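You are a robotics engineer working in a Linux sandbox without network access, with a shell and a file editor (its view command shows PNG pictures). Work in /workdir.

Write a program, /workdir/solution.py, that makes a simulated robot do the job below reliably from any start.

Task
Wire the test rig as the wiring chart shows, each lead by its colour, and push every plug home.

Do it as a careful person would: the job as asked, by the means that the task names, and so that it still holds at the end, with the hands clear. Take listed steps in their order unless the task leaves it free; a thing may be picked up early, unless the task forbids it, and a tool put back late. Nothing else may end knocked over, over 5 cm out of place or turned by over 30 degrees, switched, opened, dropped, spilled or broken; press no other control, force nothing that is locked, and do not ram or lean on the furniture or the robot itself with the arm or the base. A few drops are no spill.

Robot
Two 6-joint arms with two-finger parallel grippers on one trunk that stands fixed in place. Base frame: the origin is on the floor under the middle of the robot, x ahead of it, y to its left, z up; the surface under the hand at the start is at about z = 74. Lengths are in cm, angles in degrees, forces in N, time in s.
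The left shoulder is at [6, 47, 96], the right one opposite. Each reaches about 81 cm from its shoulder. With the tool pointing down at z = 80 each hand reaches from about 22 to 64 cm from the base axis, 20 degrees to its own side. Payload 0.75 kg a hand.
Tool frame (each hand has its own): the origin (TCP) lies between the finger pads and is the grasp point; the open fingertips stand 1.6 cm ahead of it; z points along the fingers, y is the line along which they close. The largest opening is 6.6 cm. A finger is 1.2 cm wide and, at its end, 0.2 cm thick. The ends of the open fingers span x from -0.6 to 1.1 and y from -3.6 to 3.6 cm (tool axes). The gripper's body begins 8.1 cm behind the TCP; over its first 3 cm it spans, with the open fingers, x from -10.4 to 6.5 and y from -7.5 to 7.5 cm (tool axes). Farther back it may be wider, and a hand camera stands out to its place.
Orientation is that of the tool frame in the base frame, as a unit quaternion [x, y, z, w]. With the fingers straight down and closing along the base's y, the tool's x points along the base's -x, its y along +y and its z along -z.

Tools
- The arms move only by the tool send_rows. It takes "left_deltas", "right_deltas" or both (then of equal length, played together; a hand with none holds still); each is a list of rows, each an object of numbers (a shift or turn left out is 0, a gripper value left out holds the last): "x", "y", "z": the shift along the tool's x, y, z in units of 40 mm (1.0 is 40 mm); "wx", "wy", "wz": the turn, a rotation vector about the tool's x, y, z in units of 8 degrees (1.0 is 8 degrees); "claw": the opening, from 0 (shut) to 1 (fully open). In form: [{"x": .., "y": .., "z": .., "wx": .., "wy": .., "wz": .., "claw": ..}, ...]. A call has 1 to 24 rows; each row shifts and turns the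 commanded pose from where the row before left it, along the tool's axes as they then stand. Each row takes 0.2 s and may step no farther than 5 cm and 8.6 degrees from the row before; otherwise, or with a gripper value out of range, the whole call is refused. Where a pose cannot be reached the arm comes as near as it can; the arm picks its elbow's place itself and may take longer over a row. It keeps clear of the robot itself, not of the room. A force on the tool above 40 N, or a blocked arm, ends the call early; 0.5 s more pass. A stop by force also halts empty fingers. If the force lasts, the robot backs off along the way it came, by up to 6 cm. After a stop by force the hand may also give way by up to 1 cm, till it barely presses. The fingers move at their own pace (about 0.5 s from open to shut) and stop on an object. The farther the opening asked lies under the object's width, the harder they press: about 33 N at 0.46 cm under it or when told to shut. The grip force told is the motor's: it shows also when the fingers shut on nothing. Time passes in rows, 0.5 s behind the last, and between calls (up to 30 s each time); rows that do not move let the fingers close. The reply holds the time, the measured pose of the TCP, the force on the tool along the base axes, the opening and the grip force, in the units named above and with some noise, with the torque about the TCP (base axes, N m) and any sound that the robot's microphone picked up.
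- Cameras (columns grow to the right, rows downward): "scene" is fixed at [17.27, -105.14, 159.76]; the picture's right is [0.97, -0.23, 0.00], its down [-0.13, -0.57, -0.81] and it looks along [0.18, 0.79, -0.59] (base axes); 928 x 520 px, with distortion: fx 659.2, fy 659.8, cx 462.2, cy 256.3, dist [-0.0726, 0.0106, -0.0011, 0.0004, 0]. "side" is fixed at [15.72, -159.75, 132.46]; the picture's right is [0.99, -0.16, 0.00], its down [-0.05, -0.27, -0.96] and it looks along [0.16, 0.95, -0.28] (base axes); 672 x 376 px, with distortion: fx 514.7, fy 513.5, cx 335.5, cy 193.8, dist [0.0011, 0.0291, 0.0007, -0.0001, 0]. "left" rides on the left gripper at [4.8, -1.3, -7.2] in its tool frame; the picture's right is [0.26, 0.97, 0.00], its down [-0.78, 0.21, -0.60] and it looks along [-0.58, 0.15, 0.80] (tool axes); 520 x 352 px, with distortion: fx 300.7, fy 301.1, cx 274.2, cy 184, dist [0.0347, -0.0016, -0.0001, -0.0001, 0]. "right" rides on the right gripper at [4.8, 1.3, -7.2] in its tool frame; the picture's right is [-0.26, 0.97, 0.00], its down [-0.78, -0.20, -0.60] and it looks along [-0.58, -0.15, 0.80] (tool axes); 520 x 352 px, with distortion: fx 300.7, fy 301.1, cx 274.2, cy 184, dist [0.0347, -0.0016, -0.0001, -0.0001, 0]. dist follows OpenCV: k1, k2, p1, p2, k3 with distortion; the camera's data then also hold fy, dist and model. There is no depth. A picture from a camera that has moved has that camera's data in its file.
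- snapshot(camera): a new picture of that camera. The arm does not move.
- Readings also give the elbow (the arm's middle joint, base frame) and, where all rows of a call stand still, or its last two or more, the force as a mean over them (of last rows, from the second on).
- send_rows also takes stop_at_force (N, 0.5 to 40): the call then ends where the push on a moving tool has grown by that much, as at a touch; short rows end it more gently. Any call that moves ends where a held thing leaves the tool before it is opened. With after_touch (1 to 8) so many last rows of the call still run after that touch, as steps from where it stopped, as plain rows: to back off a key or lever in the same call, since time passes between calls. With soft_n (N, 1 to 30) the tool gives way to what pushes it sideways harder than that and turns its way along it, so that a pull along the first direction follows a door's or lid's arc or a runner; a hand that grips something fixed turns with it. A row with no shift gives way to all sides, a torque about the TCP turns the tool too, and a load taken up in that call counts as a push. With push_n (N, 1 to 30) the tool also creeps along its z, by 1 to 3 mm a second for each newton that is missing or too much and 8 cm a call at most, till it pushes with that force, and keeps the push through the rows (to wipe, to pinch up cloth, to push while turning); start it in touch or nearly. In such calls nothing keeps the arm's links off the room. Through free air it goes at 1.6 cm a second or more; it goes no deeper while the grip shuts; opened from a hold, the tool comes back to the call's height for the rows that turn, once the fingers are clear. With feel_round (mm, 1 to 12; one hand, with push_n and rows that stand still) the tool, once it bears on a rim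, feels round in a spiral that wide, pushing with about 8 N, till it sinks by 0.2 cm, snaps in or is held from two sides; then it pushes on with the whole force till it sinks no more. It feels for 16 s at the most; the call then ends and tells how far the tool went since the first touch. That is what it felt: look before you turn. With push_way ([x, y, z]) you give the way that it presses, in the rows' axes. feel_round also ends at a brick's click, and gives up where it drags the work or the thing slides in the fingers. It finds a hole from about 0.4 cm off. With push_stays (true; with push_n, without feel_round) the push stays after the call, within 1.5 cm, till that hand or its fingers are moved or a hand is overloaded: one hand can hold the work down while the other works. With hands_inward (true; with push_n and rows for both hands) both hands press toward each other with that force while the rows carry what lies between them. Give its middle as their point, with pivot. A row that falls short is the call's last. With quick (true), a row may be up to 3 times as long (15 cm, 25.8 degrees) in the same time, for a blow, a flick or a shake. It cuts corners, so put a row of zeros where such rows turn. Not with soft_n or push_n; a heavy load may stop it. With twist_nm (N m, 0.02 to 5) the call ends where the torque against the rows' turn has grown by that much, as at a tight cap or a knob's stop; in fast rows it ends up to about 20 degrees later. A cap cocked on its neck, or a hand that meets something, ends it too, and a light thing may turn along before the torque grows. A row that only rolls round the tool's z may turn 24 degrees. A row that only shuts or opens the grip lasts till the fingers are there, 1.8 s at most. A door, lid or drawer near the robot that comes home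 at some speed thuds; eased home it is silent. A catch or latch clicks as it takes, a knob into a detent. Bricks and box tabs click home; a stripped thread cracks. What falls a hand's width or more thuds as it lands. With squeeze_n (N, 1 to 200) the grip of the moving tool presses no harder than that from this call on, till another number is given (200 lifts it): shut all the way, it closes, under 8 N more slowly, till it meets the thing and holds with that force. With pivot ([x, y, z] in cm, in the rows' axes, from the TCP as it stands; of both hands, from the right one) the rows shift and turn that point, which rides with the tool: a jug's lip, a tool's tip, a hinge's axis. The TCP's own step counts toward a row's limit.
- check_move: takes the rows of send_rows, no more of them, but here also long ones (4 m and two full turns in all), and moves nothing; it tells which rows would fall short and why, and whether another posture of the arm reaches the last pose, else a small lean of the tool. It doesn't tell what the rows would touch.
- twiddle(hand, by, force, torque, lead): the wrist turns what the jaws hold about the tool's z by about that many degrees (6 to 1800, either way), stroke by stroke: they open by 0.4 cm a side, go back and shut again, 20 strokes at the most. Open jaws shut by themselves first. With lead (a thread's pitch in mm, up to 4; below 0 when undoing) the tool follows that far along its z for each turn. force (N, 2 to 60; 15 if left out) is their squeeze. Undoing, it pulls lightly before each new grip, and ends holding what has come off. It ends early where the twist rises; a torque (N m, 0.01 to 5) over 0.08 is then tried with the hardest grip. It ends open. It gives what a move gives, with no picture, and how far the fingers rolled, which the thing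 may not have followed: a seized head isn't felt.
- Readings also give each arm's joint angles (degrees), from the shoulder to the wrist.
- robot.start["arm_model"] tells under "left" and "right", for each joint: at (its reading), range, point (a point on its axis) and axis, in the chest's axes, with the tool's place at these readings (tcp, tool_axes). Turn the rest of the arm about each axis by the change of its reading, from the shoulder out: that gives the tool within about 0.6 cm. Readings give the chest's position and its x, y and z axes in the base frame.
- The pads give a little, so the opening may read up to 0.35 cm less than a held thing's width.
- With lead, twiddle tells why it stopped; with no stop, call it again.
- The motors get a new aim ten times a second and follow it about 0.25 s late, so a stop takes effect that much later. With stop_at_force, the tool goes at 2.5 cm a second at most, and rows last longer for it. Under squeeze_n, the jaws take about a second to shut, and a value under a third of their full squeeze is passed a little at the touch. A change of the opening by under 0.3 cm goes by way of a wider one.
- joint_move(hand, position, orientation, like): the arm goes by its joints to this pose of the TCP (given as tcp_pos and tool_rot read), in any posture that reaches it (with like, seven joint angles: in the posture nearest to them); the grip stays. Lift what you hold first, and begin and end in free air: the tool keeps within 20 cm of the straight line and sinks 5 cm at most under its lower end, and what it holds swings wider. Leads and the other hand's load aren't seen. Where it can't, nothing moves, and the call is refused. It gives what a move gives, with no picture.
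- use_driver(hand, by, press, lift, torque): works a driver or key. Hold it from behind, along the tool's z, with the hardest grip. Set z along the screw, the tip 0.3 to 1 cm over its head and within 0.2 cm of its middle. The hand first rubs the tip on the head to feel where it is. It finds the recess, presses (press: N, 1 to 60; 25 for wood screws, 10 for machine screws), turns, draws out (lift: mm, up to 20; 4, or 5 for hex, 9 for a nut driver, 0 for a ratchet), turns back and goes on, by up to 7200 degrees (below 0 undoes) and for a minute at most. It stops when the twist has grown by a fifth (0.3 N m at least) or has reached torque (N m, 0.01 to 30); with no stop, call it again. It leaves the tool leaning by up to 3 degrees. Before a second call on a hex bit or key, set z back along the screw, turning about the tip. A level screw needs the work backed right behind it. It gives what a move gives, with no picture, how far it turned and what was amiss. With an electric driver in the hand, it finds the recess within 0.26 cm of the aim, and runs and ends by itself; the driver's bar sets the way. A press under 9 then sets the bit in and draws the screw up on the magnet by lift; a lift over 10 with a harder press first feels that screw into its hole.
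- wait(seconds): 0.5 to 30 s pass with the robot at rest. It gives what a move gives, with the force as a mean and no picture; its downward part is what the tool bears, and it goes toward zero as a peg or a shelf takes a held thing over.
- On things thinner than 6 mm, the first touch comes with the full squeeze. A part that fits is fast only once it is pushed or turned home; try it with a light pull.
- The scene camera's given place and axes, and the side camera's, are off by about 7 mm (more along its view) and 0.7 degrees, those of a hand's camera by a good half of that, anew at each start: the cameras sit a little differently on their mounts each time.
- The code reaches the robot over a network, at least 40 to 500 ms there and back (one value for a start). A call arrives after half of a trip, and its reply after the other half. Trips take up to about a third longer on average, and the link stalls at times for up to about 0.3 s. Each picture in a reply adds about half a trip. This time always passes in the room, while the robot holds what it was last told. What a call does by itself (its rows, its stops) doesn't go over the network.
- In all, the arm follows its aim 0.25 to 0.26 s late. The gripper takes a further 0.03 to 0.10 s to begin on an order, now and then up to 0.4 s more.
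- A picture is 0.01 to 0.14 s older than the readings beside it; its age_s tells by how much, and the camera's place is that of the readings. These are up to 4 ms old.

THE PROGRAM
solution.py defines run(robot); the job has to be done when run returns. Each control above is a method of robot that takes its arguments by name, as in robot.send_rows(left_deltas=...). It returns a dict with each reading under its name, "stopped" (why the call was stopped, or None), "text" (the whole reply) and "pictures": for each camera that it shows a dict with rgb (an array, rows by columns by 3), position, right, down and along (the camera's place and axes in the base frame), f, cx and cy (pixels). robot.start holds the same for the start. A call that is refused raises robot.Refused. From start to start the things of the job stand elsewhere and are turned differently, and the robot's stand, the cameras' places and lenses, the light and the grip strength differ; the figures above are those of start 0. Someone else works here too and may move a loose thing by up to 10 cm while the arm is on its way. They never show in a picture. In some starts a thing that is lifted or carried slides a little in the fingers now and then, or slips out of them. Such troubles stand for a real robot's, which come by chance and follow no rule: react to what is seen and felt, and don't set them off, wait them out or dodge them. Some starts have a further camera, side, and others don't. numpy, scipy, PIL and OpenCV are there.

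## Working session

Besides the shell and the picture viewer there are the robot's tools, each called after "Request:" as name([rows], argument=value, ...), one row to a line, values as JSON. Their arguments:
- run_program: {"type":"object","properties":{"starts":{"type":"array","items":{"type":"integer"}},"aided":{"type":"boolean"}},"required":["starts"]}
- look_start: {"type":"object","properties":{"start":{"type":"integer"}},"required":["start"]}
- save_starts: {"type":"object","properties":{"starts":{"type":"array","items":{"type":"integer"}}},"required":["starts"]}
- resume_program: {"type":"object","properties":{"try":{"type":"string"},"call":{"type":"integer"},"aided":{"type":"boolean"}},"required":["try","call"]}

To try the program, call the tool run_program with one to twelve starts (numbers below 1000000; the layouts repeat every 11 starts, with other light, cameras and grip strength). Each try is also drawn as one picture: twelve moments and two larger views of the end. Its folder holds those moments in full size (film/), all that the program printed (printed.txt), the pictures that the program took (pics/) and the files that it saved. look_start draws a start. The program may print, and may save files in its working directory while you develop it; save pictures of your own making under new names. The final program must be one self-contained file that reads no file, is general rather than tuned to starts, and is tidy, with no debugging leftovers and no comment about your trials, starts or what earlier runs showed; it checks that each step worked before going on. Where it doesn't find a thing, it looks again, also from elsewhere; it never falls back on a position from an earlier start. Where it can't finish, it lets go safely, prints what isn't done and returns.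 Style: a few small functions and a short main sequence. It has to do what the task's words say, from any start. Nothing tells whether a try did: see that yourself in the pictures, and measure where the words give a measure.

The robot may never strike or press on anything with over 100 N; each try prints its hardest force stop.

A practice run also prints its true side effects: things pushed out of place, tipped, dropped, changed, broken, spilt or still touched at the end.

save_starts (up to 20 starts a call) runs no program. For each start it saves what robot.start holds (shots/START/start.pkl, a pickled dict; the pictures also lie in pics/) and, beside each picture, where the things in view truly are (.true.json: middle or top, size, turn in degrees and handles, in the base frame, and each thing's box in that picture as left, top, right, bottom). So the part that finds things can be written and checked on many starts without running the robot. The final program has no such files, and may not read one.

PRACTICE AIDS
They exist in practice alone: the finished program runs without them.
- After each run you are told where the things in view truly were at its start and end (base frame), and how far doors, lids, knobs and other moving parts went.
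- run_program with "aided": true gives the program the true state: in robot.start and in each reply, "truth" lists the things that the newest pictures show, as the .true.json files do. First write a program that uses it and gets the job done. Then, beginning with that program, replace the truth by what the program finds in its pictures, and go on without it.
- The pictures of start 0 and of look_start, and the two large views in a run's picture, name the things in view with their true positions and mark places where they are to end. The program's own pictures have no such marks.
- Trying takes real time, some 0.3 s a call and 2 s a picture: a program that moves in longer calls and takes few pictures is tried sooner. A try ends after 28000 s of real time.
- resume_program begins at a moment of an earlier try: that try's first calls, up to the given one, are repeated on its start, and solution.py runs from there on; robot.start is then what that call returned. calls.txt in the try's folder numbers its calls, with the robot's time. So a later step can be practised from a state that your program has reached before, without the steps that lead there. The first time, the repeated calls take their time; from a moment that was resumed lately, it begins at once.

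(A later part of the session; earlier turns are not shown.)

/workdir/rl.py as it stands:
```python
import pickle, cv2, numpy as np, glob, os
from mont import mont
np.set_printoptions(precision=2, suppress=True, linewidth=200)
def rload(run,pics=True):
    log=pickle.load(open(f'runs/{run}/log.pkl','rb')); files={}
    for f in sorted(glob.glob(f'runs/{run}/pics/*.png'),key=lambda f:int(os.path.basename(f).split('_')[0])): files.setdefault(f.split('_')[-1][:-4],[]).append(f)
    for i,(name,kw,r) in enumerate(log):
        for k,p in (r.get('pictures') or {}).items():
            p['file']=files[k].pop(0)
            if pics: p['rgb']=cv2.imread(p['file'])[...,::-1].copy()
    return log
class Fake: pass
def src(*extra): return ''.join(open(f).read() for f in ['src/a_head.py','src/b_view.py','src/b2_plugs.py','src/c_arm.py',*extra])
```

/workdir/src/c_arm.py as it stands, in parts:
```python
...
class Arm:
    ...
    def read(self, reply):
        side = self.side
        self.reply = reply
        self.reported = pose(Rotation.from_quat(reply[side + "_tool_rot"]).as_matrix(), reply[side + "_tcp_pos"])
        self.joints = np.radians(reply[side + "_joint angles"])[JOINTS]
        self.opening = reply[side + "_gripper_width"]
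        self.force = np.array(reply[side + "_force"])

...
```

```bash
cd /workdir; grep -n -E "hold|MISS|IN |grip|down" runs/027_start109/notes.txt | awk -F'[: ]' '{print}' | grep -E "^[0-9]+:(7[12][0-9]|7[3-9][0-9]|8[0-9][0-9]|9[0-1][0-9]) " | cut -c1-420 | head -30; echo; grep -n -E "hold|MISS|IN |grip|down" runs/027_start99/notes.txt | grep -E "^[0-9]+:(48[4-9]|49[0-9]|5[0-9][0-9]|6[0-9][0-9]|7[0-2][0-9]) " | cut -c1-420 | head -30; ls runs/027_start109/pics | head -5; cat sg.py
```

```text
289:723 down [ 0.09 -0.13  0.03] [-4.4 -1.5  4.7]
290:724 grip 1.48 1.60 [-3.3 -0.5  2.9] 0.00
293:727 hold [-0. -0.  0.] [-0. -0. -0.] 1.44
294:740 MISS (0 0) [-0.03  0.11  0.01] 6 [ 0.56 -0.39  0.25] 8 [ 0.66 -0.17 -0.2 ] 10 [ 0.69 -0.14 -0.24] 13 [ 0.69 -0.11 -0.25] 17 [ 0.75 -0.07 -0.28] 20 [ 0.78 -0.05 -0.29] 21 [ 0.86 -0.01 -0.33] 23 [ 0.93 -0.02 -0.38]
295:754 MISS (0 0.15) [-0.07  0.21 -0.06] 6 [ 0.65 -0.63  0.52] 8 [ 0.98 -0.39  0.21] 10 [ 1.03 -0.26  0.08] 13 [ 1.08 -0.26  0.03] 17 [ 1.12 -0.24 -0.  ] 20 [ 1.2  -0.2  -0.06] 21 [ 1.25 -0.15 -0.07] 23 [ 1.29 -0.14 -0.06]
299:757 hold [0. 0. 0.] [0. 0. 0.] 1.50
300:770 MISS (-0.20 0) [-0.06  0.13  0.03] 6 [ 0.59 -0.64  0.2 ] 8 [ 1.41 -0.84  0.19] 10 [ 1.46 -0.74 -0.02] 13 [ 1.49 -0.71 -0.07] 17 [ 1.53 -0.69 -0.07] 20 [ 1.54 -0.67 -0.08] 21 [ 1.55 -0.64 -0.08] 23 [ 1.57 -0.64 -0.08]
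301:784 MISS (0.20 0) [-0.06  0.16  0.02] 6 [ 0.64 -0.1   0.19] 8 [ 1.57 -0.33  0.24] 10 [ 1.58 -0.22  0.11] 13 [ 1.58 -0.2   0.06] 17 [ 1.58 -0.15  0.03] 20 [ 1.59 -0.14  0.01] 21 [ 1.59 -0.12 -0.01] 23 [ 1.6  -0.1  -0.01]
305:787 hold [ 0. -0. -0.] [0. 0. 0.] 1.50
306:800 MISS (0 -0.20) [-0.08  0.23 -0.  ] 6 [ 0.75 -0.26 -0.  ] 8 [ 1.6  -0.56 -0.04] 10 [ 1.62 -0.48 -0.19] 13 [ 1.61 -0.43 -0.22] 17 [ 1.62 -0.37 -0.26] 20 [ 1.63 -0.36 -0.27] 21 [ 1.65 -0.35 -0.28] 23 [ 1.68 -0.31 -0.29]
307:814 MISS (0 0.35) [ 0.04 -0.07  0.05] 6 [ 0.64 -0.38  0.69] 8 [ 1.63 -0.43  0.73] 10 [ 1.67 -0.33  0.53] 13 [ 1.66 -0.28  0.48] 17 [ 1.65 -0.23  0.5 ] 20 [ 1.66 -0.19  0.48] 21 [ 1.66 -0.18  0.49] 23 [ 1.66 -0.16  0.49]
310:817 hold [-0. -0.  0.] [0. 0. 0.] 1.50
311:830 MISS (-0.35 0.10) [ 0.01  0.06 -0.  ] 6 [ 0.69 -0.86  0.3 ] 8 [ 1.66 -1.03  0.4 ] 10 [ 1.68 -0.9   0.21] 13 [ 1.69 -0.9   0.18] 17 [ 1.69 -0.86  0.16] 20 [ 1.69 -0.84  0.16] 21 [ 1.69 -0.84  0.16] 23 [ 1.69 -0.82  0.15]
312:844 MISS (0.35 0.10) [0.   0.07 0.06] 6 [ 0.67 -0.15  0.3 ] 8 [ 1.74 -0.48  0.42] 10 [ 1.76 -0.37  0.28] 13 [ 1.76 -0.34  0.24] 17 [ 1.76 -0.32  0.23] 20 [ 1.77 -0.28  0.19] 21 [ 1.79 -0.26  0.17] 23 [ 1.79 -0.24  0.15]
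324:884 down [-0.18  0.08 -0.05] [0.1 0.9 2.5]
325:885 grip 1.45 1.60 [1.7 0.3 1.4] 0.00
327:888 hold [ 0.05 -2.1  -0.17] [-0.05 -0.02  0.08] 1.45
328:896 IN (0 0) [ 0.03 -0.   -0.03] 6 [0.36 0.02 0.08] 8 [0.83 0.05 0.09]
345:912 down [-0.1  -0.21 -0.1 ] [0.9 1.8 2.1]
346:913 grip 1.32 1.60 [-0.6 -0.9  4.3] 0.00

183:488 down [ 0.16  0.01 -0.02] [-5.3 -6.6  3. ]
184:489 grip 1.11 1.20 [-2.7 -3.4  2.7] 0.00
187:493 hold [  0.18 -12.69   0.63] [ 0.06 -0.1   0.58] 1.11
189:508 MISS (0 0) [ 0.04  0.1  -0.  ] 6 [ 0.43 -0.13  0.14] 8 [ 0.51 -0.09 -0.1 ] 10 [ 0.56 -0.08 -0.23] 13 [ 0.58 -0.05 -0.31] 17 [ 0.6  -0.04 -0.33] 20 [ 0.65 -0.04 -0.37] 21 [ 0.76 -0.02 -0.48] 23 [ 0.83 -0.05 -0.54]
190:522 MISS (0 0.15) [ 0.02  0.04 -0.03] 6 [ 0.48 -0.02  0.34] 8 [ 1.   -0.07  0.27] 10 [ 1.19 -0.06 -0.1 ] 13 [ 1.24 -0.05 -0.15] 17 [ 1.33 -0.03 -0.22] 20 [ 1.47 -0.01 -0.21] 21 [ 1.67 -0.02 -0.09] 23 [ 1.87 -0.05  0.06]
192:525 hold [ 0.  0. -0.] [-0.  0. -0.] 1.07
194:540 MISS (-0.20 0) [0.02 0.01 0.06] 6 [ 0.61 -0.28  0.33] 8 [ 1.68 -0.52  0.57] 10 [ 2.05 -0.5   0.51] 13 [ 2.05 -0.49  0.47] 17 [ 2.09 -0.48  0.46] 20 [ 2.1  -0.47  0.46] 21 [ 2.15 -0.45  0.47] 23 [ 2.17 -0.46  0.46]
195:554 MISS (0.20 0) [-0.1  -0.06 -0.09] 6 [0.56 0.14 0.3 ] 8 [ 1.83 -0.07  0.61] 10 [ 2.13 -0.1   0.55] 13 [ 2.12 -0.09  0.53] 17 [ 2.14 -0.08  0.53] 20 [ 2.13 -0.08  0.52] 21 [ 2.14 -0.08  0.51] 23 [ 2.15 -0.08  0.51]
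197:557 hold [-0.  0.  0.] [0. 0. 0.] 1.07
199:572 MISS (0 -0.20) [ 0.04  0.06 -0.07] 6 [ 0.41 -0.25  0.06] 8 [ 1.51 -0.29  0.34] 10 [ 2.12 -0.4   0.45] 13 [ 2.13 -0.38  0.44] 17 [ 2.14 -0.38  0.43] 20 [ 2.14 -0.38  0.43] 21 [ 2.15 -0.38  0.42] 23 [ 2.15 -0.38  0.42]
200:586 MISS (0 0.35) [0.02 0.02 0.08] 6 [ 0.6  -0.15  0.58] 8 [ 1.64 -0.33  0.76] 10 [ 2.14 -0.31  0.8 ] 13 [ 2.15 -0.3   0.79] 17 [ 2.16 -0.29  0.79] 20 [ 2.16 -0.29  0.78] 21 [ 2.18 -0.29  0.78] 23 [ 2.19 -0.28  0.78]
202:589 hold [-0.  0. -0.] [0. 0. 0.] 1.07
203:604 MISS (-0.35 0.10) [-0.04  0.04  0.05] 6 [ 0.63 -0.49  0.33] 8 [ 1.84 -0.72  0.63] 10 [ 2.16 -0.71  0.7 ] 13 [ 2.18 -0.68  0.68] 17 [ 2.19 -0.68  0.68] 20 [ 2.19 -0.68  0.68] 21 [ 2.2  -0.68  0.68] 23 [ 2.2  -0.68  0.67]
204:618 MISS (0.35 0.10) [0.07 0.02 0.1 ] 6 [0.43 0.35 0.22] 8 [1.47 0.12 0.43] 10 [ 2.17 -0.    0.63] 13 [2.18 0.01 0.63] 17 [2.18 0.02 0.61] 20 [2.19 0.02 0.61] 21 [2.2  0.03 0.6 ] 23 [2.2  0.03 0.6 ]
217:654 down [0.26 0.02 0.13] [-5.  -2.9  2.7]
218:655 grip 0.25 0.60 [-6.1 -1.8  2.3] 0.00
237:693 down [-0.   -0.02 -0.17] [0.5 0.2 2.4]
238:694 grip 1.11 1.20 [-2.2 -3.1  4.3] 0.00
240:697 hold [0.03 0.73 0.26] [-0.15 -0.02  0.03] 1.11
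241:706 IN (0 0) [ 0.08  0.03 -0.05] 6 [ 0.23 -0.05  0.11] 8 [ 0.68 -0.03  0.09] 10 [ 0.99 -0.02  0.08]
250:718 down [-0.09 -0.02 -0.02] [1.8 1.7 2.5]
251:719 grip 1.08 1.20 [-0.5 -1.   4.4] 0.00
254:722 hold [ -0.08 -13.71   0.22] [-0.16 -0.02  0.  ] 1.08
000_left.json
000_left.png
000_right.json
000_right.png
000_scene.json
"""python sg.py cols scale RUN:i,... : raw last snapshot at or before each call, upright"""
import sys,glob
from rl import *
ims=[]
for a in sys.argv[3:]:
    run,ii=a.split(':'); run=run if '_' in run else sorted(glob.glob(f'runs/*_start{run}'))[-1][5:]; log=rload(run,False)
    for i in map(int,ii.split(',')):
        while log[i][0]!='snapshot': i-=1
        im=cv2.imread(list(log[i][2]['pictures'].values())[0]['file'])[::-1,::-1].copy()
        cv2.putText(im,f'{run.split("start")[1]}:{i}',(4,22),0,0.8,(0,255,255),2); ims.append(im)
mont(ims,'v/a.png',int(sys.argv[1]),float(sys.argv[2]))
```

```bash
cd /workdir; python sg.py 3 1.0 109:720,727,757 99:485,493,525; cat src/b2_plugs.py | sed -n 1,340p | grep -n "def " 
```

```text
4:def table_points(view):
13:def hue_maps(balanced):
24:def stands_out(grey, width, ratio):
30:def brighter(grey, ground, width):
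37:def colour_maps(view):
59:def chart_pattern():
74:def find_chart(view):
91:def symbol_colours(view):
114:def body_corners(kind, inset=0.0):
120:def seated(socket, gap=0.0, above=0.0):
125:def beside_body(points, eye, kind, margin=0.08):
131:def plug_outline(frame, kind):
157:    def __init__(self, view, colour, kind):
164:    def share(self, pixels):
169:    def fit(self, guess, covariance, reach):
174:    def filled(self, frame):
178:    def solid(self, frame):
182:    def trailing(self, frame):
188:def plug_probes(kind):
199:def guess_plugs(tint, spot):
213:def thick_spots(tint):
232:def likelihood(tint, fit):
241:def lying_plug(tint, guess):
253:def shapes(kind):
258:def find_plugs(view, colour, kind, least):
278:def overlap(plug, other):
283:def plug_in_depth(view, plug):
304:def held_plug(view, plug, expected):
318:def socket_gap(view, socket, colour):
```

View /workdir/v/a.png

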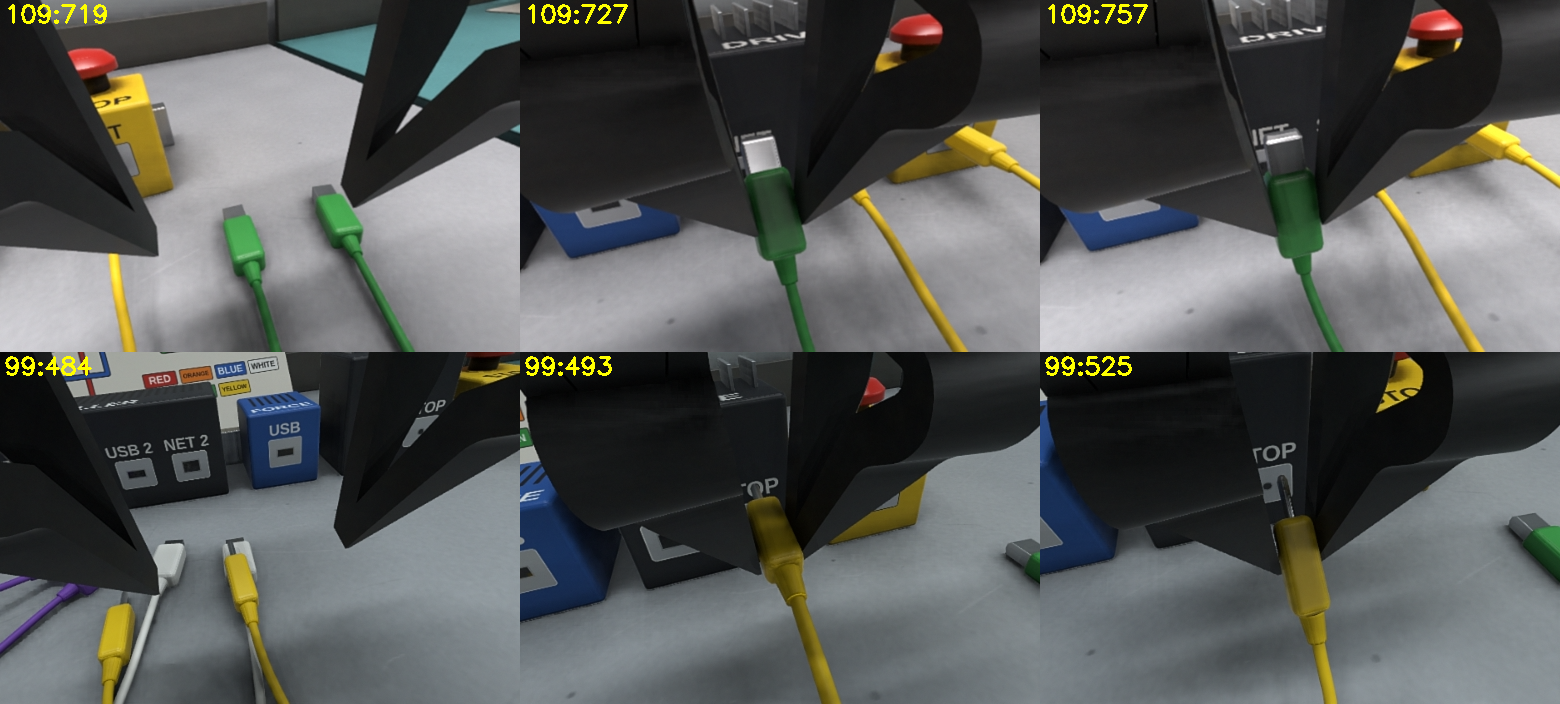

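```bash
cd /workdir; cat src/b2_plugs.py
```

```text
# ---------------------------------------------------------------- colours

def table_points(view):
    """Where each pixel's ray meets the table, roughly; rays that miss it give far points."""
    rows, columns = np.indices(view.clear.shape)
    lens = view.picture
    rays = np.dstack([(columns - lens["cx"]) / lens["f"], (rows - lens["cy"]) / lens["f"], np.ones(rows.shape)])
    rays = rays @ view.pose[:3, :3].T
    return view.pose[:3, 3] - rays * view.pose[2, 3] / np.minimum(rays[..., 2:], -1e-3)


def hue_maps(balanced):
    """How much each pixel of a white-balanced image looks like each hue (0 to 1), and how vivid it is."""
    hue = cv2.cvtColor(balanced.astype(np.float32), cv2.COLOR_RGB2HSV)[..., 0]
    vivid = np.ptp(balanced, axis=2) / (balanced.max(2) + 0.15)
    maps = {}
    for colour, (centre, width) in HUES.items():
        off = abs((hue - centre + 180) % 360 - 180)
        maps[colour] = np.clip(vivid / 0.5, 0, 1) * np.clip((width - off) / 5 + 0.5, 0, 1)
    return maps, vivid


def stands_out(grey, width, ratio):
    """Where something narrower than so many pixels is brighter than both its sides by this ratio (0 to 1)."""
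    ground = cv2.morphologyEx(grey, cv2.MORPH_OPEN, np.ones((int(width) | 1,) * 2, np.uint8))
    return np.clip((grey / (ground + 1) - ratio) / 0.12, 0, 1)


def brighter(grey, ground, width):
    """How much brighter each pixel is than the ground within so many pixels usually is (0 to 1)."""
    small = cv2.resize(ground.astype(np.uint8), None, fx=0.25, fy=0.25)
    around = cv2.resize(cv2.medianBlur(small, int(width / 4) | 1), grey.shape[::-1]).astype(np.float32)
    return np.clip((grey - around) / np.minimum(0.3 * around, 0.8 * (256 - around)), 0, 1)


def colour_maps(view):
    """For each lead's colour, how much each pixel looks like it (0 to 1)."""
    floor = table_points(view)
    rgb, grey = view.rgb, view.rgb.mean(2)
    plain = (floor[..., 0] < -0.5) & (floor[..., 0] > -32) & (view.clear > 0)
    plain &= (np.ptp(rgb, axis=2) < 0.3 * grey) & (grey > 60)
    table = np.median(rgb[plain], axis=0) if plain.sum() > 500 else np.full(3, 150.0)
    maps, vivid = hue_maps(rgb / table)
    total, share = cv2.blur(np.dstack([grey * plain, plain]), (61, 61)).transpose(2, 0, 1)
    ground = np.where(plain, grey, np.maximum(total / (share + 1e-3), table.mean()))
    pale, scale = np.clip((0.25 - vivid) / 0.08, 0, 1), 300 / view.pose[2, 3]
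    maps["white"] = pale * brighter(grey, ground, 100)
    crisp = np.maximum(stands_out(grey, scale, 1.06), stands_out(grey, 2.3 * scale, 1.22))
    maps["surely white"] = np.minimum(np.maximum(maps["white"], pale * brighter(grey, ground, 2.2 * scale)), crisp)
    return {colour: values.astype(np.float32) for colour, values in maps.items()}


# ---------------------------------------------------------------- the chart

CHART_PITCH, CHART_RIM, CHART_GAP, CHART_BLOCK, CHART_SCALE = 2.23, 0.5, 0.2, 6.55, 4


def chart_pattern():
    """A picture of the chart's row of devices, and the column of each socket's plug symbol in it."""
    card, strips, columns = (215, 210, 200), [], []
    for *_, colour, kinds in DEVICES:
        strips.append(np.tile(card, (round(100 * CHART_GAP), 1)))
        left = sum(map(len, strips)) / 100 + CHART_RIM
        columns += [left + CHART_PITCH * (i + 0.5) for i in range(len(kinds))]
        strips.append(np.tile(colour, (round(100 * (CHART_PITCH * len(kinds) + 2 * CHART_RIM)), 1)))
    row = np.concatenate(strips + [np.tile(card, (100, 1))]).astype(np.float32)
    pattern = np.tile(row, (round(CHART_SCALE * CHART_BLOCK) + 4, 1, 1))
    pattern[:2] = pattern[-2:] = card
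    size = round(CHART_SCALE * len(row) / 100), len(pattern)
    return cv2.resize(pattern, size, interpolation=cv2.INTER_AREA), np.array(columns)


def find_chart(view):
    """The frame of the chart's row of devices: at its upper left corner, with y to the left and z up."""
    pattern, _ = chart_pattern()
    left, up = np.meshgrid(np.arange(38, -38, -1 / CHART_SCALE), np.arange(33, 13, -1 / CHART_SCALE))
    plane = np.dstack([0 * left, left, up])
    image = np.where(view.clear[..., None] > 0, view.rgb, view.rgb.mean((0, 1)))
    best = (0.45, None)
    for distance in np.arange(7, 20):
        for yaw in np.arange(-16, 17, 2):
            card = shift(distance) @ turn("z", yaw) @ turn("y", 30)
            scores = cv2.matchTemplate(sample(image, view.project(carry(card, plane))), pattern, cv2.TM_CCOEFF_NORMED)
            if scores.max() > best[0]:
                corner = plane[np.unravel_index(scores.argmax(), scores.shape)]
                best = scores.max(), card @ shift(*corner + np.array([0, 0.5, -1.5]) / CHART_SCALE)
    return best[1]


def symbol_colours(view):
    """The colour of each socket's plug symbol on the chart, or None where this view doesn't show it."""
    chart = find_chart(view)
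    if chart is None:
        return [None] * len(SOCKETS)
    columns = chart_pattern()[1]
    symbols = view.project(carry(chart, [[(0, -column, dz - CHART_BLOCK) for dz in (-0.4, 0, 0.4)] for column in columns]))
    paper = view.project(carry(chart, [(0, -column - 1.1, -CHART_BLOCK - 1.6) for column in columns]))
    if not view.sees(paper).any():
        return [None] * len(SOCKETS)
    balanced = sample(view.rgb, symbols) / np.median(sample(view.rgb, paper[view.sees(paper)]), axis=0)
    maps, vivid = hue_maps(balanced)
    maps["white"] = (vivid < 0.2) & (balanced.mean(2) > 0.7)
    scores = np.array([maps[colour].mean(1) for colour in COLOURS]).T
    return [COLOURS[row.argmax()] if row.max() > 0.5 and seen.all() else None
            for row, seen in zip(scores, view.sees(symbols))]


# ---------------------------------------------------------------- the plugs

Plug = namedtuple("Plug", "colour kind pose quality view")


def body_corners(kind, inset=0.0):
    make = MAKES[kind]
    half = np.array([BODY, make.width, make.height]) / 2 - inset
    return half * (np.indices((2, 2, 2)).reshape(3, 8).T * 2 - 1)


def seated(socket, gap=0.0, above=0.0):
    """The pose of a plug that is home in a socket, or so far before and above that."""
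    return shift(-BODY / 2 - gap, socket.y, SOCKET_Z + above)


def beside_body(points, eye, kind, margin=0.08):
    """Whether an eye sees these points beside a plug's body, all given in the plug's frame."""
    sight = points[:, None] + np.linspace(-4, 4, 41)[:, None] * unit(eye - points)[:, None]
    return ~(abs(sight) < body_corners(kind).max(0) + margin).all(2).any(1)


def plug_outline(frame, kind):
    """The silhouette of a plug's rounded body and its strain relief, for a pose in the camera's axes."""
    eye = np.linalg.inv(frame)[:3, 3]
    corners = body_corners(kind, ROUNDING)
    in_camera = carry(frame, corners)
    flat = (in_camera[:, :2] / in_camera[:, 2:]).astype(np.float32)
    hull = corners[cv2.convexHull(flat * 100, returnPoints=False)[:, 0]]
    rows = []
    for start, end in zip(hull, np.roll(hull, -1, 0)):
        out = unit(np.cross(end - start, start - eye))
        out *= np.sign(out @ start)
        count = int(np.linalg.norm(end - start) / 0.2) + 1
        rows += [(point + ROUNDING * out, end - start, out) for point in np.linspace(start, end, count)]
    rows = np.array(rows)
    tail = np.c_[-BODY / 2 - np.linspace(0.2, 2.0, 8), np.zeros((8, 2))]
    from_tail = np.linalg.norm(np.cross(tail - eye, unit(rows[:, :1] - eye)), axis=2).min(1)
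    out = unit(np.cross((1, 0, 0), eye))
    relief = np.array([((-BODY / 2 - back, 0, 0) + way * out * (0.42 - 0.15 * back), (1, 0, 0), way * out)
                       for back in np.linspace(0.45, 0.9, 3) * RELIEF for way in (1, -1)])
    rows = np.concatenate([rows[from_tail > 0.5], relief[beside_body(relief[:, 0], eye, kind)]])
    return Outline(*rows.transpose(1, 0, 2), -np.ones((len(rows), 1)), np.ones(len(rows)))


class Tint:
    """A view as it shows one lead's colour; what other leads cover counts as hidden."""

    def __init__(self, view, colour, kind):
        self.view, self.colour, self.kind = copy(view), colour, kind
        others = np.max([view.maps[other] for other in HUES if other != colour], axis=0)
        self.likeness = view.maps[colour]
        self.view.clear = view.clear * (others < 0.7)
        self.edges = 100 * (np.log(view.rgb.mean(2) + 20) * 2 if colour == "white" else self.likeness)

    def share(self, pixels):
        """How much of the colour these pixels show, along their last axis; hidden ones count as doubtful."""
        seen = self.view.sees(pixels)
        return ((sample(self.likeness, pixels) * seen).sum(-1) + 0.25) / (seen.sum(-1) + 0.5)

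    def fit(self, guess, covariance, reach):
        """Refines a plug's pose in the camera's axes."""
        return fit_outline(self.view, self.edges, guess, lambda frame: plug_outline(frame, self.kind), covariance,
                           (reach, reach * 0.6, 3, 2))

    def filled(self, frame):
        """How well the colour fills the body of a plug, given in the camera's axes."""
        return self.share(self.view.pixels(frame, plug_probes(self.kind)[0]))

    def solid(self, frame):
        """The same for close views, where white plugs are too large to stand out from their surroundings."""
        return 1.0 if self.colour == "white" else self.filled(frame)

    def trailing(self, frame):
        """How well the colour goes on behind a plug, given in the camera's axes."""
        tail = np.array([(-BODY / 2 - back, side, 0) for back in np.linspace(0.3, 1.9, 9) for side in (-0.1, 0.1)])
        return self.share(self.view.pixels(frame, tail[beside_body(tail, np.linalg.inv(frame)[:3, 3], self.kind)]))


def plug_probes(kind):
    """Points on a plug's body, on its tail, off its ends and along each of its sides."""
    make = MAKES[kind]
    side, top = make.width / 2, make.height / 2
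    body = [(x, y, top - 0.1) for x in np.linspace(-1.15, 1.15, 6) for y in np.linspace(-1, 1, 3) * (side - 0.22)]
    tail = [(-BODY / 2 - back, 0, -0.05 * back) for back in (0.5, 0.8, 1.1, 1.5, 2.0, 2.5)]
    ends = [(x, y, top) for x in (1.8, 2.3) for y in (-0.4, 0.4)] + [(x, y, 0) for x in (-2.2, -2.7) for y in (-0.7, 0.7)]
    sides = [[(x, y, 0) for x in np.linspace(-1.4, 1.4, 4)] for y in (-side - 0.7, side + 0.7)]
    return [np.array(points) for points in (body, tail, ends, *sides)]


def guess_plugs(tint, spot):
    """Lying poses near a spot that explain a colour well, each with how well it does."""
    offsets = np.linspace(-1.2, 1.2, 11)
    yaw, x, y = grid(np.arange(0, 360, 8), offsets + spot[0], offsets + spot[1]).T
    turns = Rotation.from_euler("z", yaw[:, None], degrees=True).as_matrix()
    places = np.c_[x, y, np.full(len(x), MAKES[tint.kind].height / 2)]
    pixels = [tint.view.project(probes @ turns.transpose(0, 2, 1) + places[:, None]) for probes in plug_probes(tint.kind)]
    body, tail, ends, *sides = map(tint.share, pixels)
    score = body + 0.5 * tail - 0.6 * ends - 0.5 * np.min(sides, 0) - 0.1 * np.max(sides, 0)
    score += 0.3 * (tint.view.sees(pixels[0]).mean(1) - 1)
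    apart = np.linalg.norm(places - places[score.argmax()], axis=1) > 1.1
    return [(pose(turns[best], places[best]), score[best]) for best in (score.argmax(), (score * apart).argmax())]


def thick_spots(tint):
    """Places on the table where a colour is wider than a cable."""
    view, cell = tint.view, 0.125
    eye = view.pose[:3, 3]
    radius = min(1.8 * eye[2], 40)
    x, y = np.meshgrid(np.arange(eye[0] - radius / 2, min(eye[0] + radius, 0), cell),
                       np.arange(eye[1] - radius, eye[1] + radius, cell))
    cells = np.dstack([x, y, np.full(x.shape, 0.65)])
    shown = sample(tint.likeness * view.clear, view.project(cells), cv2.BORDER_CONSTANT) > 0.5
    shown &= np.hypot(x - eye[0], y - eye[1]) < radius
    mask = cv2.morphologyEx(shown.astype(np.uint8), cv2.MORPH_CLOSE, np.ones((3, 3), np.uint8))
    depth = cv2.distanceTransform(np.pad(mask, 1), cv2.DIST_L2, 5)[1:-1, 1:-1] * cell
    depth, spots = cv2.GaussianBlur(depth, (0, 0), 1.0), []
    while depth.max() > 0.38 and len(spots) < 8:
        spots.append(cells[np.unravel_index(depth.argmax(), depth.shape)])
        depth[np.hypot(x - spots[-1][0], y - spots[-1][1]) < 1.4] = 0
    return spots


def likelihood(tint, fit):
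    """How well a fitted plug matches the picture (0 to 1); a side that touches its twin shows no edge."""
    outline = plug_outline(fit.pose, tint.kind)
    shown = tint.view.sees(tint.view.pixels(fit.pose, outline.points))
    merged = sample(tint.likeness, tint.view.pixels(fit.pose, outline.points + 0.25 * outline.outward)) > 0.6
    edges = min(fit.share / (1 - min(0.7 * (merged & shown).sum() / max(shown.sum(), 1), 0.25)), 1)
    return edges * min(shown.mean() / 0.8, 1)


def lying_plug(tint, guess):
    """The pose and quality of a plug that lies about here, turned round if its cable leaves by the other end."""
    view = tint.view
    reach = max(4, 100 / np.linalg.norm(guess[:3, 3] - view.pose[:3, 3]))
    fit = tint.fit(np.linalg.solve(view.pose, guess), spread((3, 2, 8), (0.4, 0.4, 0.06)), reach)
    ends = fit.pose, fit.pose @ turn("z", 180)
    trailing = [tint.trailing(end) for end in ends]
    if trailing[1] - trailing[0] > np.interp(guess[0, 3], (-7, -4), (0, 0.4)) * guess[0, 0]:
        fit = tint.fit(ends[1], spread((3, 2, 5), (0.3, 0.3, 0.06)), 4)
    return view.pose @ fit.pose, likelihood(tint, fit) * tint.filled(fit.pose) * min(0.5 + np.ptp(trailing), 1)


def shapes(kind):
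    """The ways that a kind of plug can lie and look, each with its likelihood."""
    return [(shape, 1.0 if shape == kind else 0.85) for shape in MAKES if shape.startswith(kind)]


def find_plugs(view, colour, kind, least):
    """The plugs of one colour that lie on the table in this view, the clearest first."""
    if view.pose[0, 3] > -1:
        return []
    tint, guesses, fitted, plugs = Tint(view, colour, kind), [], [], []
    scored = [each for spot in thick_spots(tint) for each in guess_plugs(tint, spot)]
    for guess, score in sorted(scored, key=lambda each: -each[1]):
        if score > 0.6 and guess[0, 3] < -0.6 and all(distance(guess, other) > 0.8 for other in guesses):
            guesses.append(guess)
    for shape, weight in shapes(kind):
        tint = Tint(view, colour, shape)
        for guess in guesses:
            found, quality = lying_plug(tint, shift(z=MAKES[shape].height / 2 - guess[2, 3]) @ guess)
            fitted.append(Plug(colour, kind, found, weight * quality, view))
    for plug in sorted(fitted, key=lambda each: -each.quality):
        if plug.quality > least and not any(overlap(plug, other) for other in plugs):
            plugs.append(plug)
    return plugs


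def overlap(plug, other):
    x, y, _ = abs(np.linalg.solve(plug.pose, other.pose)[:3, 3])
    return x < BODY - 0.3 and y < 0.8 * MAKES[plug.kind].width


def plug_in_depth(view, plug):
    """The true pose of a plug that was taken to lie on the table, from a second view; None if that doesn't show it.

    A white plug's edges are faint against the table, so it takes more to overrule the first view.
    """
    sight = plug.view.pose[:3, 3] - plug.pose[:3, 3]
    flat = shift(*plug.pose[:3, 3]) @ turn("z", heading(plug.pose))
    faint = plug.colour == "white"
    best, raised = (0.4, plug.pose if faint and plug.quality > 0.45 else None), 0.6 if faint else 0.8
    for shape, weight in shapes(plug.kind):
        tint = Tint(view, plug.colour, shape)
        for height, pitch in [(0, 0), *grid(np.arange(0.4, 3.7, 0.5), (0, 20, -20))]:
            guess = np.linalg.solve(view.pose, shift(*sight * height / sight[2]) @ flat @ turn("y", pitch))
            fit = tint.fit(guess, spread((12, 10, 8), 0.25) if height else spread((4, 4, 6), (0.25, 0.25, 0.06)), 7)
            quality = weight * likelihood(tint, fit) * tint.solid(fit.pose) * (raised if height else 1)
            if quality > best[0] and abs(dip(view.pose @ fit.pose)) < 35:
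                best = quality, view.pose @ fit.pose
    note("depth", best[0], best[1] is not None and step_between(flat, best[1]) * (57, 57, 57, 1, 1, 1))
    return best[1]


def held_plug(view, plug, expected):
    """The pose in the camera's axes of a plug between the fingers, which may have slid or tipped there."""
    tint = Tint(view, plug.colour, plug.kind)
    best = (0.35, expected)
    for along, up, pitch in [(0, 0, 0), (0.5, 0, 0), (-0.5, 0, 0), (0, -0.4, 0), (0, 0, 15), (0, 0, -15)]:
        guess = expected @ shift(along, 0, up) @ turn("y", pitch)
        fit = tint.fit(guess, spread((1, 4, 1), (0.25, 0.04, 0.15)), 9)
        quality = fit.share * tint.solid(fit.pose) * (0.9 if along or up or pitch else 1)
        if quality > best[0]:
            best = quality, fit.pose
    note("held", best[0])
    return best[1]


def socket_gap(view, socket, colour):
    """How far a plug stands out of its socket: infinite if it is gone, None if this view doesn't tell."""
    tint, home = Tint(view, colour, socket.kind), np.linalg.solve(view.pose, seated(socket))
    hole = view.project([(0, socket.y + y, SOCKET_Z + z) for y in (-0.1, 0.1) for z in (-0.1, 0.1)])
    sight = unit(np.linalg.inv(home)[:3, 3])
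    if not tint.view.sees(hole).all() or home[2, 3] > 27 or sight[0] > -0.25 or sight[2] < 0.25:
        return None
    plate = view.project([(0, socket.y + y, SOCKET_Z + 0.9) for y in (-1.15, 1.15)])
    if tint.share(hole) < 0.3 and sample(view.rgb, hole).mean() < 0.6 * sample(view.rgb, plate).mean():
        return np.inf
    if home[2, 3] > 22 or not view.sees(view.pixels(home, body_corners(socket.kind))).all():
        return None
    fits = [tint.fit(home @ shift(-gap), spread((1.5, 4, 4), (0.3, 0.1, 0.03)), 6) for gap in (0, 0.6)]
    fit = fits[0] if fits[0].agreeing > 0.9 * fits[1].agreeing else fits[1]
    front = carry(view.pose @ fit.pose, (BODY / 2, 0, 0))
    note("seat", socket.name, fit.agreeing, fit.share, tint.filled(fit.pose), front - (0, socket.y, SOCKET_Z), heading(view.pose @ fit.pose), home[2, 3])
    return -front[0] - 0.08 * (colour == "white") if fit.share > 0.5 and fit.agreeing >= 15 else None
```

```bash
cd /workdir; cat src/b_view.py; cat jl.py; cat rl.py | head -60
```

```text
# ---------------------------------------------------------------- pictures

# Edge points with their tangents, outward directions, expected change of colour and weights.
Outline = namedtuple("Outline", "points tangents outward change weights")
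Fit = namedtuple("Fit", "pose step information agreeing share")


class View:
    """A picture, with the readings of the hand that took it."""

    def __init__(self, picture, joints=None, opening=None):
        self.picture, self.joints, self.opening = picture, joints, opening
        axes = np.array([picture["right"], picture["down"], picture["along"]]).T
        self.reported = pose(Rotation.from_matrix(axes).as_matrix(), picture["position"])
        self.rgb = cv2.GaussianBlur(picture["rgb"].astype(np.float32), (0, 0), 0.7)
        self.clear = np.ones(self.rgb.shape[:2], np.float32)
        self.pose = None

    def pixels(self, frame, points):
        """Projects points of a frame that is given in the camera's axes."""
        points = carry(frame, points)
        flat = points[..., :2] / np.maximum(points[..., 2:], 0.5)
        radius = np.minimum((flat ** 2).sum(-1, keepdims=True), 3)
        lens = self.picture
        k1, k2 = lens.get("dist", (0, 0))[:2]
        focal = (lens["f"], lens.get("fy", lens["f"]))
        return flat * (1 + k1 * radius + k2 * radius ** 2) * focal + (lens["cx"], lens["cy"])

    def project(self, points):
        """Projects points of the rig's frame."""
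        return self.pixels(np.linalg.inv(self.pose), points)

    def sees(self, pixels):
        return sample(self.clear, pixels, cv2.BORDER_CONSTANT) > 0.99

    def without(self, frame, solids, margin=4):
        """The same view with convex solids hidden; their frame is given in the camera's axes."""
        view = copy(self)
        view.clear = self.clear.copy()
        for corners in solids:
            if carry(frame, corners)[:, 2].min() > 0.5:
                hull = cv2.convexHull(np.clip(self.pixels(frame, corners), -4000, 4000).round().astype(np.int32))
                cv2.fillConvexPoly(view.clear, hull, 0)
                cv2.polylines(view.clear, [hull], True, 0, 2 * margin)
        return view


def sample(image, pixels, border=cv2.BORDER_REPLICATE):
    """Interpolates an image at any array of pixel positions."""
    flat = np.asarray(pixels, np.float32).reshape(-1, 2)
    padded = np.concatenate([flat, np.zeros((256 - len(flat) % 256, 2), np.float32)])
    values = cv2.remap(image, padded.reshape(-1, 256, 2), None, cv2.INTER_LINEAR, borderMode=border)
    return values.reshape(-1, *image.shape[2:])[:len(flat)].reshape(pixels.shape[:-1] + image.shape[2:])


def edge_normals(view, frame, outline):
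    pixels = view.pixels(frame, outline.points)
    along = view.pixels(frame, outline.points + 0.01 * outline.tangents) - pixels
    out = view.pixels(frame, outline.points + 0.01 * outline.outward) - pixels
    normals = unit(np.c_[along[:, 1], -along[:, 0]])
    return pixels, normals * np.sign((normals * out).sum(1, keepdims=True))


def find_edges(image, pixels, normals, change, reach):
    """Looks along each normal for the expected change; gives where it is and how strong."""
    offsets = np.arange(-reach - 1, reach + 1.01, 0.5)
    profiles = sample(image, pixels[:, None] + offsets[:, None] * normals[:, None])
    slopes = np.atleast_3d(profiles[:, 2:] - profiles[:, :-2])
    response = np.einsum("ntc,nc->nt", slopes, change)
    before, here, after = response[:, :-2], response[:, 1:-1], response[:, 2:]
    peaks = here * ((here >= before) & (here > after))
    best = (peaks * np.exp(-0.5 * (offsets[2:-2] / reach) ** 2)).argmax(1)
    pick = np.arange(len(best)), best
    bend = np.minimum(before - 2 * here + after, -1e-6)
    offset = offsets[2:-2][best] + np.clip(0.25 * (before - after)[pick] / bend[pick], -0.25, 0.25)
    return pixels + offset[:, None] * normals, peaks[pick]


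def fit_outline(view, image, guess, outline_at, covariance, reaches):
    """Moves a model, guessed in the camera's axes, until its outline lies on the image's edges."""
    prior, step, information = np.linalg.inv(covariance), np.zeros(6), np.zeros((6, 6))
    for reach in reaches:
        frame = guess @ nudge(step)
        outline = outline_at(frame)
        pixels, normals = edge_normals(view, frame, outline)
        seen = view.sees(pixels)
        found, strength = find_edges(image, pixels, normals, outline.change, reach)
        usable = seen & (strength > 4)

        def misfit(trial):
            return ((view.pixels(guess @ nudge(trial), outline.points) - found) * normals).sum(1)

        slope = derivative(misfit, step)
        for tolerance in (reach, reach / 2, reach / 3, reach / 3):
            residual = misfit(step)
            weight = usable * outline.weights / (1 + (residual / tolerance) ** 2) ** 2
            information = slope.T @ (slope * weight[:, None])
            step = step - np.linalg.solve(information + prior, slope.T @ (weight * residual) + prior @ step)
    agreeing = int((usable & (abs(residual) < 1.2)).sum())
    return Fit(guess @ nudge(step), step, information, agreeing, agreeing / max(seen.sum(), 1))


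# ---------------------------------------------------------------- the fingers

TIP_Z, TIP_FRONT, TIP_BACK = 1.65, -0.153, 0.8


def finger_corners(opening, side, up):
    """A finger's front inner and back outer edge, so far up from its tip."""
    return (np.array([TIP_FRONT - 0.352 * up, side * (opening / 2 + 0.094 * up), TIP_Z - up]),
            np.array([TIP_BACK + 0.204 * up, side * (opening / 2 + 0.276 + 0.422 * up), TIP_Z - up]))


def finger_outline(opening):
    rows = []
    for side in (1, -1):
        front, back = finger_corners(opening, side, 0)
        to_front, to_back = np.array(finger_corners(opening, side, 1)) - (front, back)
        rows += [(front + (x, 0, 0), (1, 0, 0), (0, -side, 0)) for x in np.linspace(0.15, 0.8, 6)]
        rows += [(front + up * to_front, to_front, (-1, 0, 0)) for up in np.linspace(0.3, 3.5, 10)]
        rows += [(back + up * to_back, to_back, (0, 0, 1)) for up in np.linspace(0.2, 2.2, 10)]
    return Outline(*np.array(rows, float).transpose(1, 0, 2), np.ones((len(rows), 1)), np.full(len(rows), 4.0))


def finger_solids(opening, sides=(1, -1)):
    """The corners of each finger's blade and knuckle."""
    solids = []
    for side in sides:
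        edges = [finger_corners(opening, side, up) for up in (0, 1.5, 3, 4.5, 6)]
        solids.append([(a[0], b[1], a[2]) for pair in edges for a in pair for b in pair])
        solids.append([(x, side * (opening / 2 + y), z) for x, z in ((2.1, -3.8), (2.7, -4.7), (0, -6)) for y in (0.55, 3.1)])
    return solids


# ---------------------------------------------------------------- the rig

def rig_outline():
    rows = []

    def add(y, z, dy, dz, change, weight):
        rows.append((0, y, z, 0, -dz, dy, 0, dy, dz, *unit(np.array(change, float)), weight))

    def rectangle(y, size, change, counts):
        for sign in (1, -1):
            for t in np.linspace(-0.35, 0.35, counts[0]):
                add(y + t * size[0], SOCKET_Z + sign * size[1] / 2, 0, sign, change, 2)
            for t in np.linspace(-0.35, 0.35, counts[1]):
                add(y + sign * size[0] / 2, SOCKET_Z + t * size[1], sign, 0, change, 2)

    for name, middle, width, _, colour, _ in DEVICES:
        for y in np.arange(-width / 2 + 0.7, width / 2 - 0.5, 0.8):
            add(middle + y, FOOT_Z, 0, -1, np.subtract(STEEL, colour), 0.1)
        for socket in SOCKETS:
            if socket.name.startswith(name):
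                hole = MAKES[socket.kind].hole
                rectangle(socket.y, PLATE, np.subtract(colour, STEEL), (6, 6))
                if hole[0] != hole[1]:
                    rectangle(socket.y, hole, (1, 1, 1), (4, 2))
                    continue
                for angle in np.arange(8) * np.pi / 4:
                    dy, dz = np.cos(angle), np.sin(angle)
                    add(socket.y + dy * hole[0] / 2, SOCKET_Z + dz * hole[0] / 2, dy, dz, (1, 1, 1), 2)
    table = np.array(rows)
    return Outline(table[:, :3], table[:, 3:6], table[:, 6:9], table[:, 9:12], table[:, 12])


RIG = rig_outline()


def locate_rig(pictures):
    """Roughly where the rig stands in the base frame: where the pictures best show its row of coloured devices."""
    spots = [((x, middle + share * width, z), colour if z else STEEL)
             for _, middle, width, _, colour, _ in DEVICES for share in np.linspace(-0.4, 0.4, 5)
             for x, z in ((0, 1), (0, 5), (1.5, 6), (-1.5, 0), (-3, 0))]
    points, colours = np.array(spots).transpose(1, 0, 2)
    places, scores = grid(np.arange(30, 75), np.arange(-25, 26), [TABLE_Z]), 0
    for view in map(View, pictures):
        shown = sample(view.rgb, view.pixels(np.linalg.inv(view.reported), places[:, None] + points))
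        scores += unit((shown - shown.mean(1, keepdims=True)).reshape(len(places), -1)) @ colours.ravel()
    return shift(*places[scores.argmax()])


def rig_guesses(view, guess, covariance, count):
    """Poses of the rig, within the covariance, whose outlines match the picture best."""
    smooth = cv2.GaussianBlur(view.rgb, (0, 0), 1.5)
    slopes = np.concatenate([cv2.Sobel(smooth, cv2.CV_32F, *way) / 8 for way in ((1, 0), (0, 1))], 2)
    slopes *= view.clear[..., None] / (np.linalg.norm(slopes, axis=2, keepdims=True) + 4)
    span, size = 20, np.array(view.clear.shape[::-1])
    slopes = np.pad(slopes[::2, ::2], ((2 * span + 1,) * 2, (2 * span + 1,) * 2, (0, 0)))
    trials = np.random.default_rng(0).multivariate_normal(np.zeros(6), covariance, count)
    scored = []
    for trial in trials:
        frame = guess @ nudge(trial)
        pixels, normals = edge_normals(view, frame, RIG)
        near = ((pixels > -2 * span) & (pixels < size + 2 * span - 2)).all(1)
        wanted = np.c_[RIG.change * normals[:, :1], RIG.change * normals[:, 1:]].astype(np.float32)
        score = np.zeros((2 * span + 1,) * 2, np.float32)
        for (x, y), want in zip((pixels[near] / 2).round().astype(int) + span + 1, wanted[near]):
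            score += slopes[y:y + 2 * span + 1, x:x + 2 * span + 1] @ want
        down, right = (np.array(np.unravel_index(score.argmax(), score.shape)) - span) * 2 / view.picture["f"]
        scored.append((score.max(), nudge((-down, right, 0, 0, 0, 0)) @ frame))
    return [frame for _, frame in sorted(scored, key=lambda item: -item[0])[:6]]

from vl import *
for _m in ('d_job','e_lie','e_plan','f_work'): exec(compile(open(f'src/{_m}.py').read(),_m,'exec'))
import time,functools
locate_rig0=locate_rig
locate_rig=lambda p: shift(54,4,74)
@functools.lru_cache(60)
def gv(run,i): return getview(run,i)
@functools.lru_cache(4)
def startof(run):
    st=rload(run,False)[0][2]
    for p in st['pictures'].values(): p['rgb']=cv2.imread(p['file'])[...,::-1].copy()
    return st
def paint(job):
    for v in job.views[::-1]:
        s=shows_well(v,CELLS); job.table[:,s]=colours_in(v,CELLS[s])
def jobat(run,i):
    V=views(run); i=max(k for k in V if k<=i); d=V[i]
    r=Fake(); r.start=startof(run); job=Job(r); by={s.name:s for s in SOCKETS}
    job.wiring={by[n]:c for n,c in d['wiring'].items()}; job.done={by[n] for n in d['done']}; job.setbacks=Counter(d['setbacks'])
    job.views=[gv(run,k) for k in d['views']]; paint(job); job.plugs=[Plug(c,k,p,q,gv(run,j)) for c,k,p,q,j in d['plugs']]
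    for a,s in zip(job.arms,d['arms']): a.__dict__.update({"rig_guess":shift(54,4,74),**s})
    job.parked={a for a in job.arms if a.side in d['parked']}; job.index=i
    return job

def mosaic(job,s=6,xr=(2,-32),yr=(52,-48)):
    ys,xs=np.meshgrid(np.arange(yr[0],yr[1],-1/s),np.arange(xr[0],xr[1],-1/s)); P=np.dstack([xs,ys,0.4+0*xs])
    im=np.zeros(P.shape,np.uint8); want=np.ones(xs.shape,bool)
    for v in job.views:
        m=want&shows_well(v,P); im[m]=sample(v.picture['rgb'],v.project(P[m]))[:,::-1]; want&=~m
    for v in job.views:
        m=want&v.sees(v.project(P)); im[m]=0.5*sample(v.picture['rgb'],v.project(P[m]))[:,::-1]; want&=~m
    px=lambda p:(int((yr[0]-p[1])*s),int((xr[0]-p[0])*s))
    for k in SOCKETS: cv2.circle(im,px((0.8,k.y)),5,BGR[job.wiring[k]],-1 if k in job.done else 1)
    return im,px
BGR=dict(red=(0,0,255),orange=(0,140,255),yellow=(0,255,255),green=(0,200,0),blue=(255,80,0),purple=(255,0,160),white=(255,255,255))
def first_plan(run):
    for l in open(f'runs/{run}/notes.txt'):
        t=l.split()
        if t[1]=='PLAN': return int(t[0])
import pickle, cv2, numpy as np, glob, os
from mont import mont
np.set_printoptions(precision=2, suppress=True, linewidth=200)
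def rload(run,pics=True):
    log=pickle.load(open(f'runs/{run}/log.pkl','rb')); files={}
    for f in sorted(glob.glob(f'runs/{run}/pics/*.png'),key=lambda f:int(os.path.basename(f).split('_')[0])): files.setdefault(f.split('_')[-1][:-4],[]).append(f)
    for i,(name,kw,r) in enumerate(log):
        for k,p in (r.get('pictures') or {}).items():
            p['file']=files[k].pop(0)
            if pics: p['rgb']=cv2.imread(p['file'])[...,::-1].copy()
    return log
class Fake: pass
def src(*extra): return ''.join(open(f).read() for f in ['src/a_head.py','src/b_view.py','src/b2_plugs.py','src/c_arm.py',*extra])
```

```bash
cd /workdir; cat > hh.py <<'E'
import glob,sys,re
for f in sorted(glob.glob('runs/02[3-7]_start*/notes.txt')):
    L=open(f).read().split('\n'); col=None
    for k,l in enumerate(L):
        t=l.split()
        if len(t)<2: continue
        if t[1]=='DO':
            col=next((c for c in 'red orange yellow green blue purple white'.split() if c in t),None)
        if t[1]=='held' and float(t[2])<0.5:
            nxt=next((m.split()[1] for m in L[k+1:] if len(m.split())>1 and m.split()[1] in('IN','MISS','lay','MISHAP')),None)
            print(f.split('/')[1],t[0],col,t[2],L[k+1][:70],nxt)
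E
python hh.py | awk '{c[$3" "$NF" "($4==0.35?"fail":"low")]++} END{for(k in c)print k,c[k]}' | sort; python hh.py | grep -v white | head -50; grep -h " held " runs/02[3-7]_start*/notes.txt | wc -l; cat vl.py | head -40; cat devrec.py
```

```text
green MISS fail 4
yellow MISS fail 3
027_start109 727 green 0.35 727 hold [-0. -0.  0.] [-0. -0. -0.] 1.44 MISS
027_start109 757 green 0.35 757 hold [0. 0. 0.] [0. 0. 0.] 1.50 MISS
027_start109 787 green 0.35 787 hold [ 0. -0. -0.] [0. 0. 0.] 1.50 MISS
027_start109 817 green 0.35 817 hold [-0. -0.  0.] [0. 0. 0.] 1.50 MISS
027_start99 525 yellow 0.35 525 hold [ 0.  0. -0.] [-0.  0. -0.] 1.07 MISS
027_start99 557 yellow 0.35 557 hold [-0.  0.  0.] [0. 0. 0.] 1.07 MISS
027_start99 589 yellow 0.35 589 hold [-0.  0. -0.] [0. 0. 0.] 1.07 MISS
832
from rl import *
def note(*a,**k): pass
exec(src())
KIND=dict(orange='dc',red='dc',blue='net',white='usb',purple='usb',green='net',yellow='jack')
_c={}
def views(run):
    if run not in _c: _c[run]=pickle.load(open(f'runs/{run}/views.pkl','rb'))
    return _c[run]
import functools
@functools.lru_cache(4)
def logof(run): return rload(run,False)
def hull(kind): return np.r_[body_corners(kind), [(-BODY / 2 - RELIEF, y, z) for y in (-0.3, 0.3) for z in (-0.3, 0.3)]]
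def getview(run,i,hide=True):
    V=views(run); i=max(k for k in V if k<=i); d=V[i]
    pic=dict(d['lens']); pic['rgb']=cv2.imread(d['file'] or logof(run)[i][2]['pictures'][d['side']]['file'])[...,::-1].copy()
    v=View(pic,d['joints'],d['opening']); v.pose=d['pose']; v.index=i; v.tic=d['tic']; v.side=d['side']
    w=v.without(d['tic'],finger_solids(v.opening)); v.maps=w.maps=colour_maps(w)
    v.done=w.done=[s for s in SOCKETS if s.name in d['done']]
    if not hide: return v
    return w.without(np.linalg.inv(v.pose),[carry(seated(s),hull(s.kind)) for s in w.done])
def draw(v,plugs=(),lines=(),text='',z=1):
    im=cv2.resize(v.picture['rgb'][...,::-1],None,fx=z,fy=z,interpolation=cv2.INTER_CUBIC); tx=[]
    for p in plugs:
        f=np.linalg.solve(v.pose,p.pose); px=(v.pixels(f,plug_outline(f,p.kind).points)+.5)*z
        for x,y in px: cv2.circle(im,(int(x),int(y)),1 if z>1 else 0,(0,255,0) if p.colour!='green' else (255,0,255),-1)
        tx.append((px.mean(0),'%.2f'%p.quality))
    for L in lines:
        for x,y in (v.project(L)+.5)*z: cv2.circle(im,(int(x),int(y)),2,(255,255,0),-1)
    im=im[::-1,::-1].copy(); H,W=im.shape[:2]
    for (x,y),t in tx: cv2.putText(im,t,(int(W-x+12),int(H-y-14)),0,.45,(0,255,255),1)
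    cv2.putText(im,f'{v.index} {text}',(5,18),0,.6,(0,255,255),2); return im

# ---- dev recorder
import pickle as _pickle, traceback as _tb
np.set_printoptions(precision=2, suppress=True, linewidth=200)
def _strip(r):
    r = dict(r)
    if r.get("pictures"):
        r["pictures"] = {k: {a: b for a, b in p.items() if a != "rgb"} for k, p in r["pictures"].items()}
    return r
class _Rec:
    def __init__(s, robot):
        s._r = robot; s.start = robot.start; s.Refused = robot.Refused; s.log = [("start", {}, _strip(robot.start))]
    def __getattr__(s, name):
        f = getattr(s._r, name)
        def call(**kw):
            try: r = f(**kw)
            except s.Refused as e:
                s.log.append((name, kw, {"refused": str(e)})); raise
            s.log.append((name, kw, _strip(r))); return r
        return call
_run = run
import builtins as _b
def run(robot):
    global REC
    REC = rec = _Rec(robot)
    try: _run(rec)
    except Exception: print(_tb.format_exc())
    finally: _pickle.dump(rec.log, open("log.pkl", "wb")); _pickle.dump(_VIEWS, open("views.pkl", "wb"))
_VIEWS, _LOOKS = {}, []
def _state(job):
    return dict(done=[s.name for s in job.done],wiring={s.name:c for s,c in job.wiring.items()},setbacks={getattr(k,"name",k):v for k,v in job.setbacks.items()},views=_LOOKS[::-1][:30],
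        plugs=[(p.colour,p.kind,p.pose,p.quality,p.view.picture['index']) for p in job.plugs],parked=[a.side for a in job.parked],
        arms=[dict(calibration=a.calibration,joints=a.joints,reported=a.reported,covariance=a.covariance,opening=a.opening,rig_guess=a.rig_guess) for a in job.arms])
_glance0, _look0 = Job.glance, Job.look
def _glance(job,arm,*a,**k):
    pic,view=_glance0(job,arm,*a,**k); i=pic.picture['index']=len(REC.log)-1
    _VIEWS[i]=dict(pose=pic.pose,joints=pic.joints,opening=pic.opening,side=arm.side,tic=arm.tool_in_camera(),cal=arm.calibration,file=pic.picture.get('file'),lens={k:v for k,v in pic.picture.items() if k!='rgb'},kind='glance',**_state(job))
    return pic,view
def _look(job,arm,*a,**k):
    v=_look0(job,arm,*a,**k); i=len(REC.log)-1; _LOOKS.append(i); _VIEWS[i].update(_state(job),kind='look'); return v
Job.glance, Job.look = _glance, _look
```

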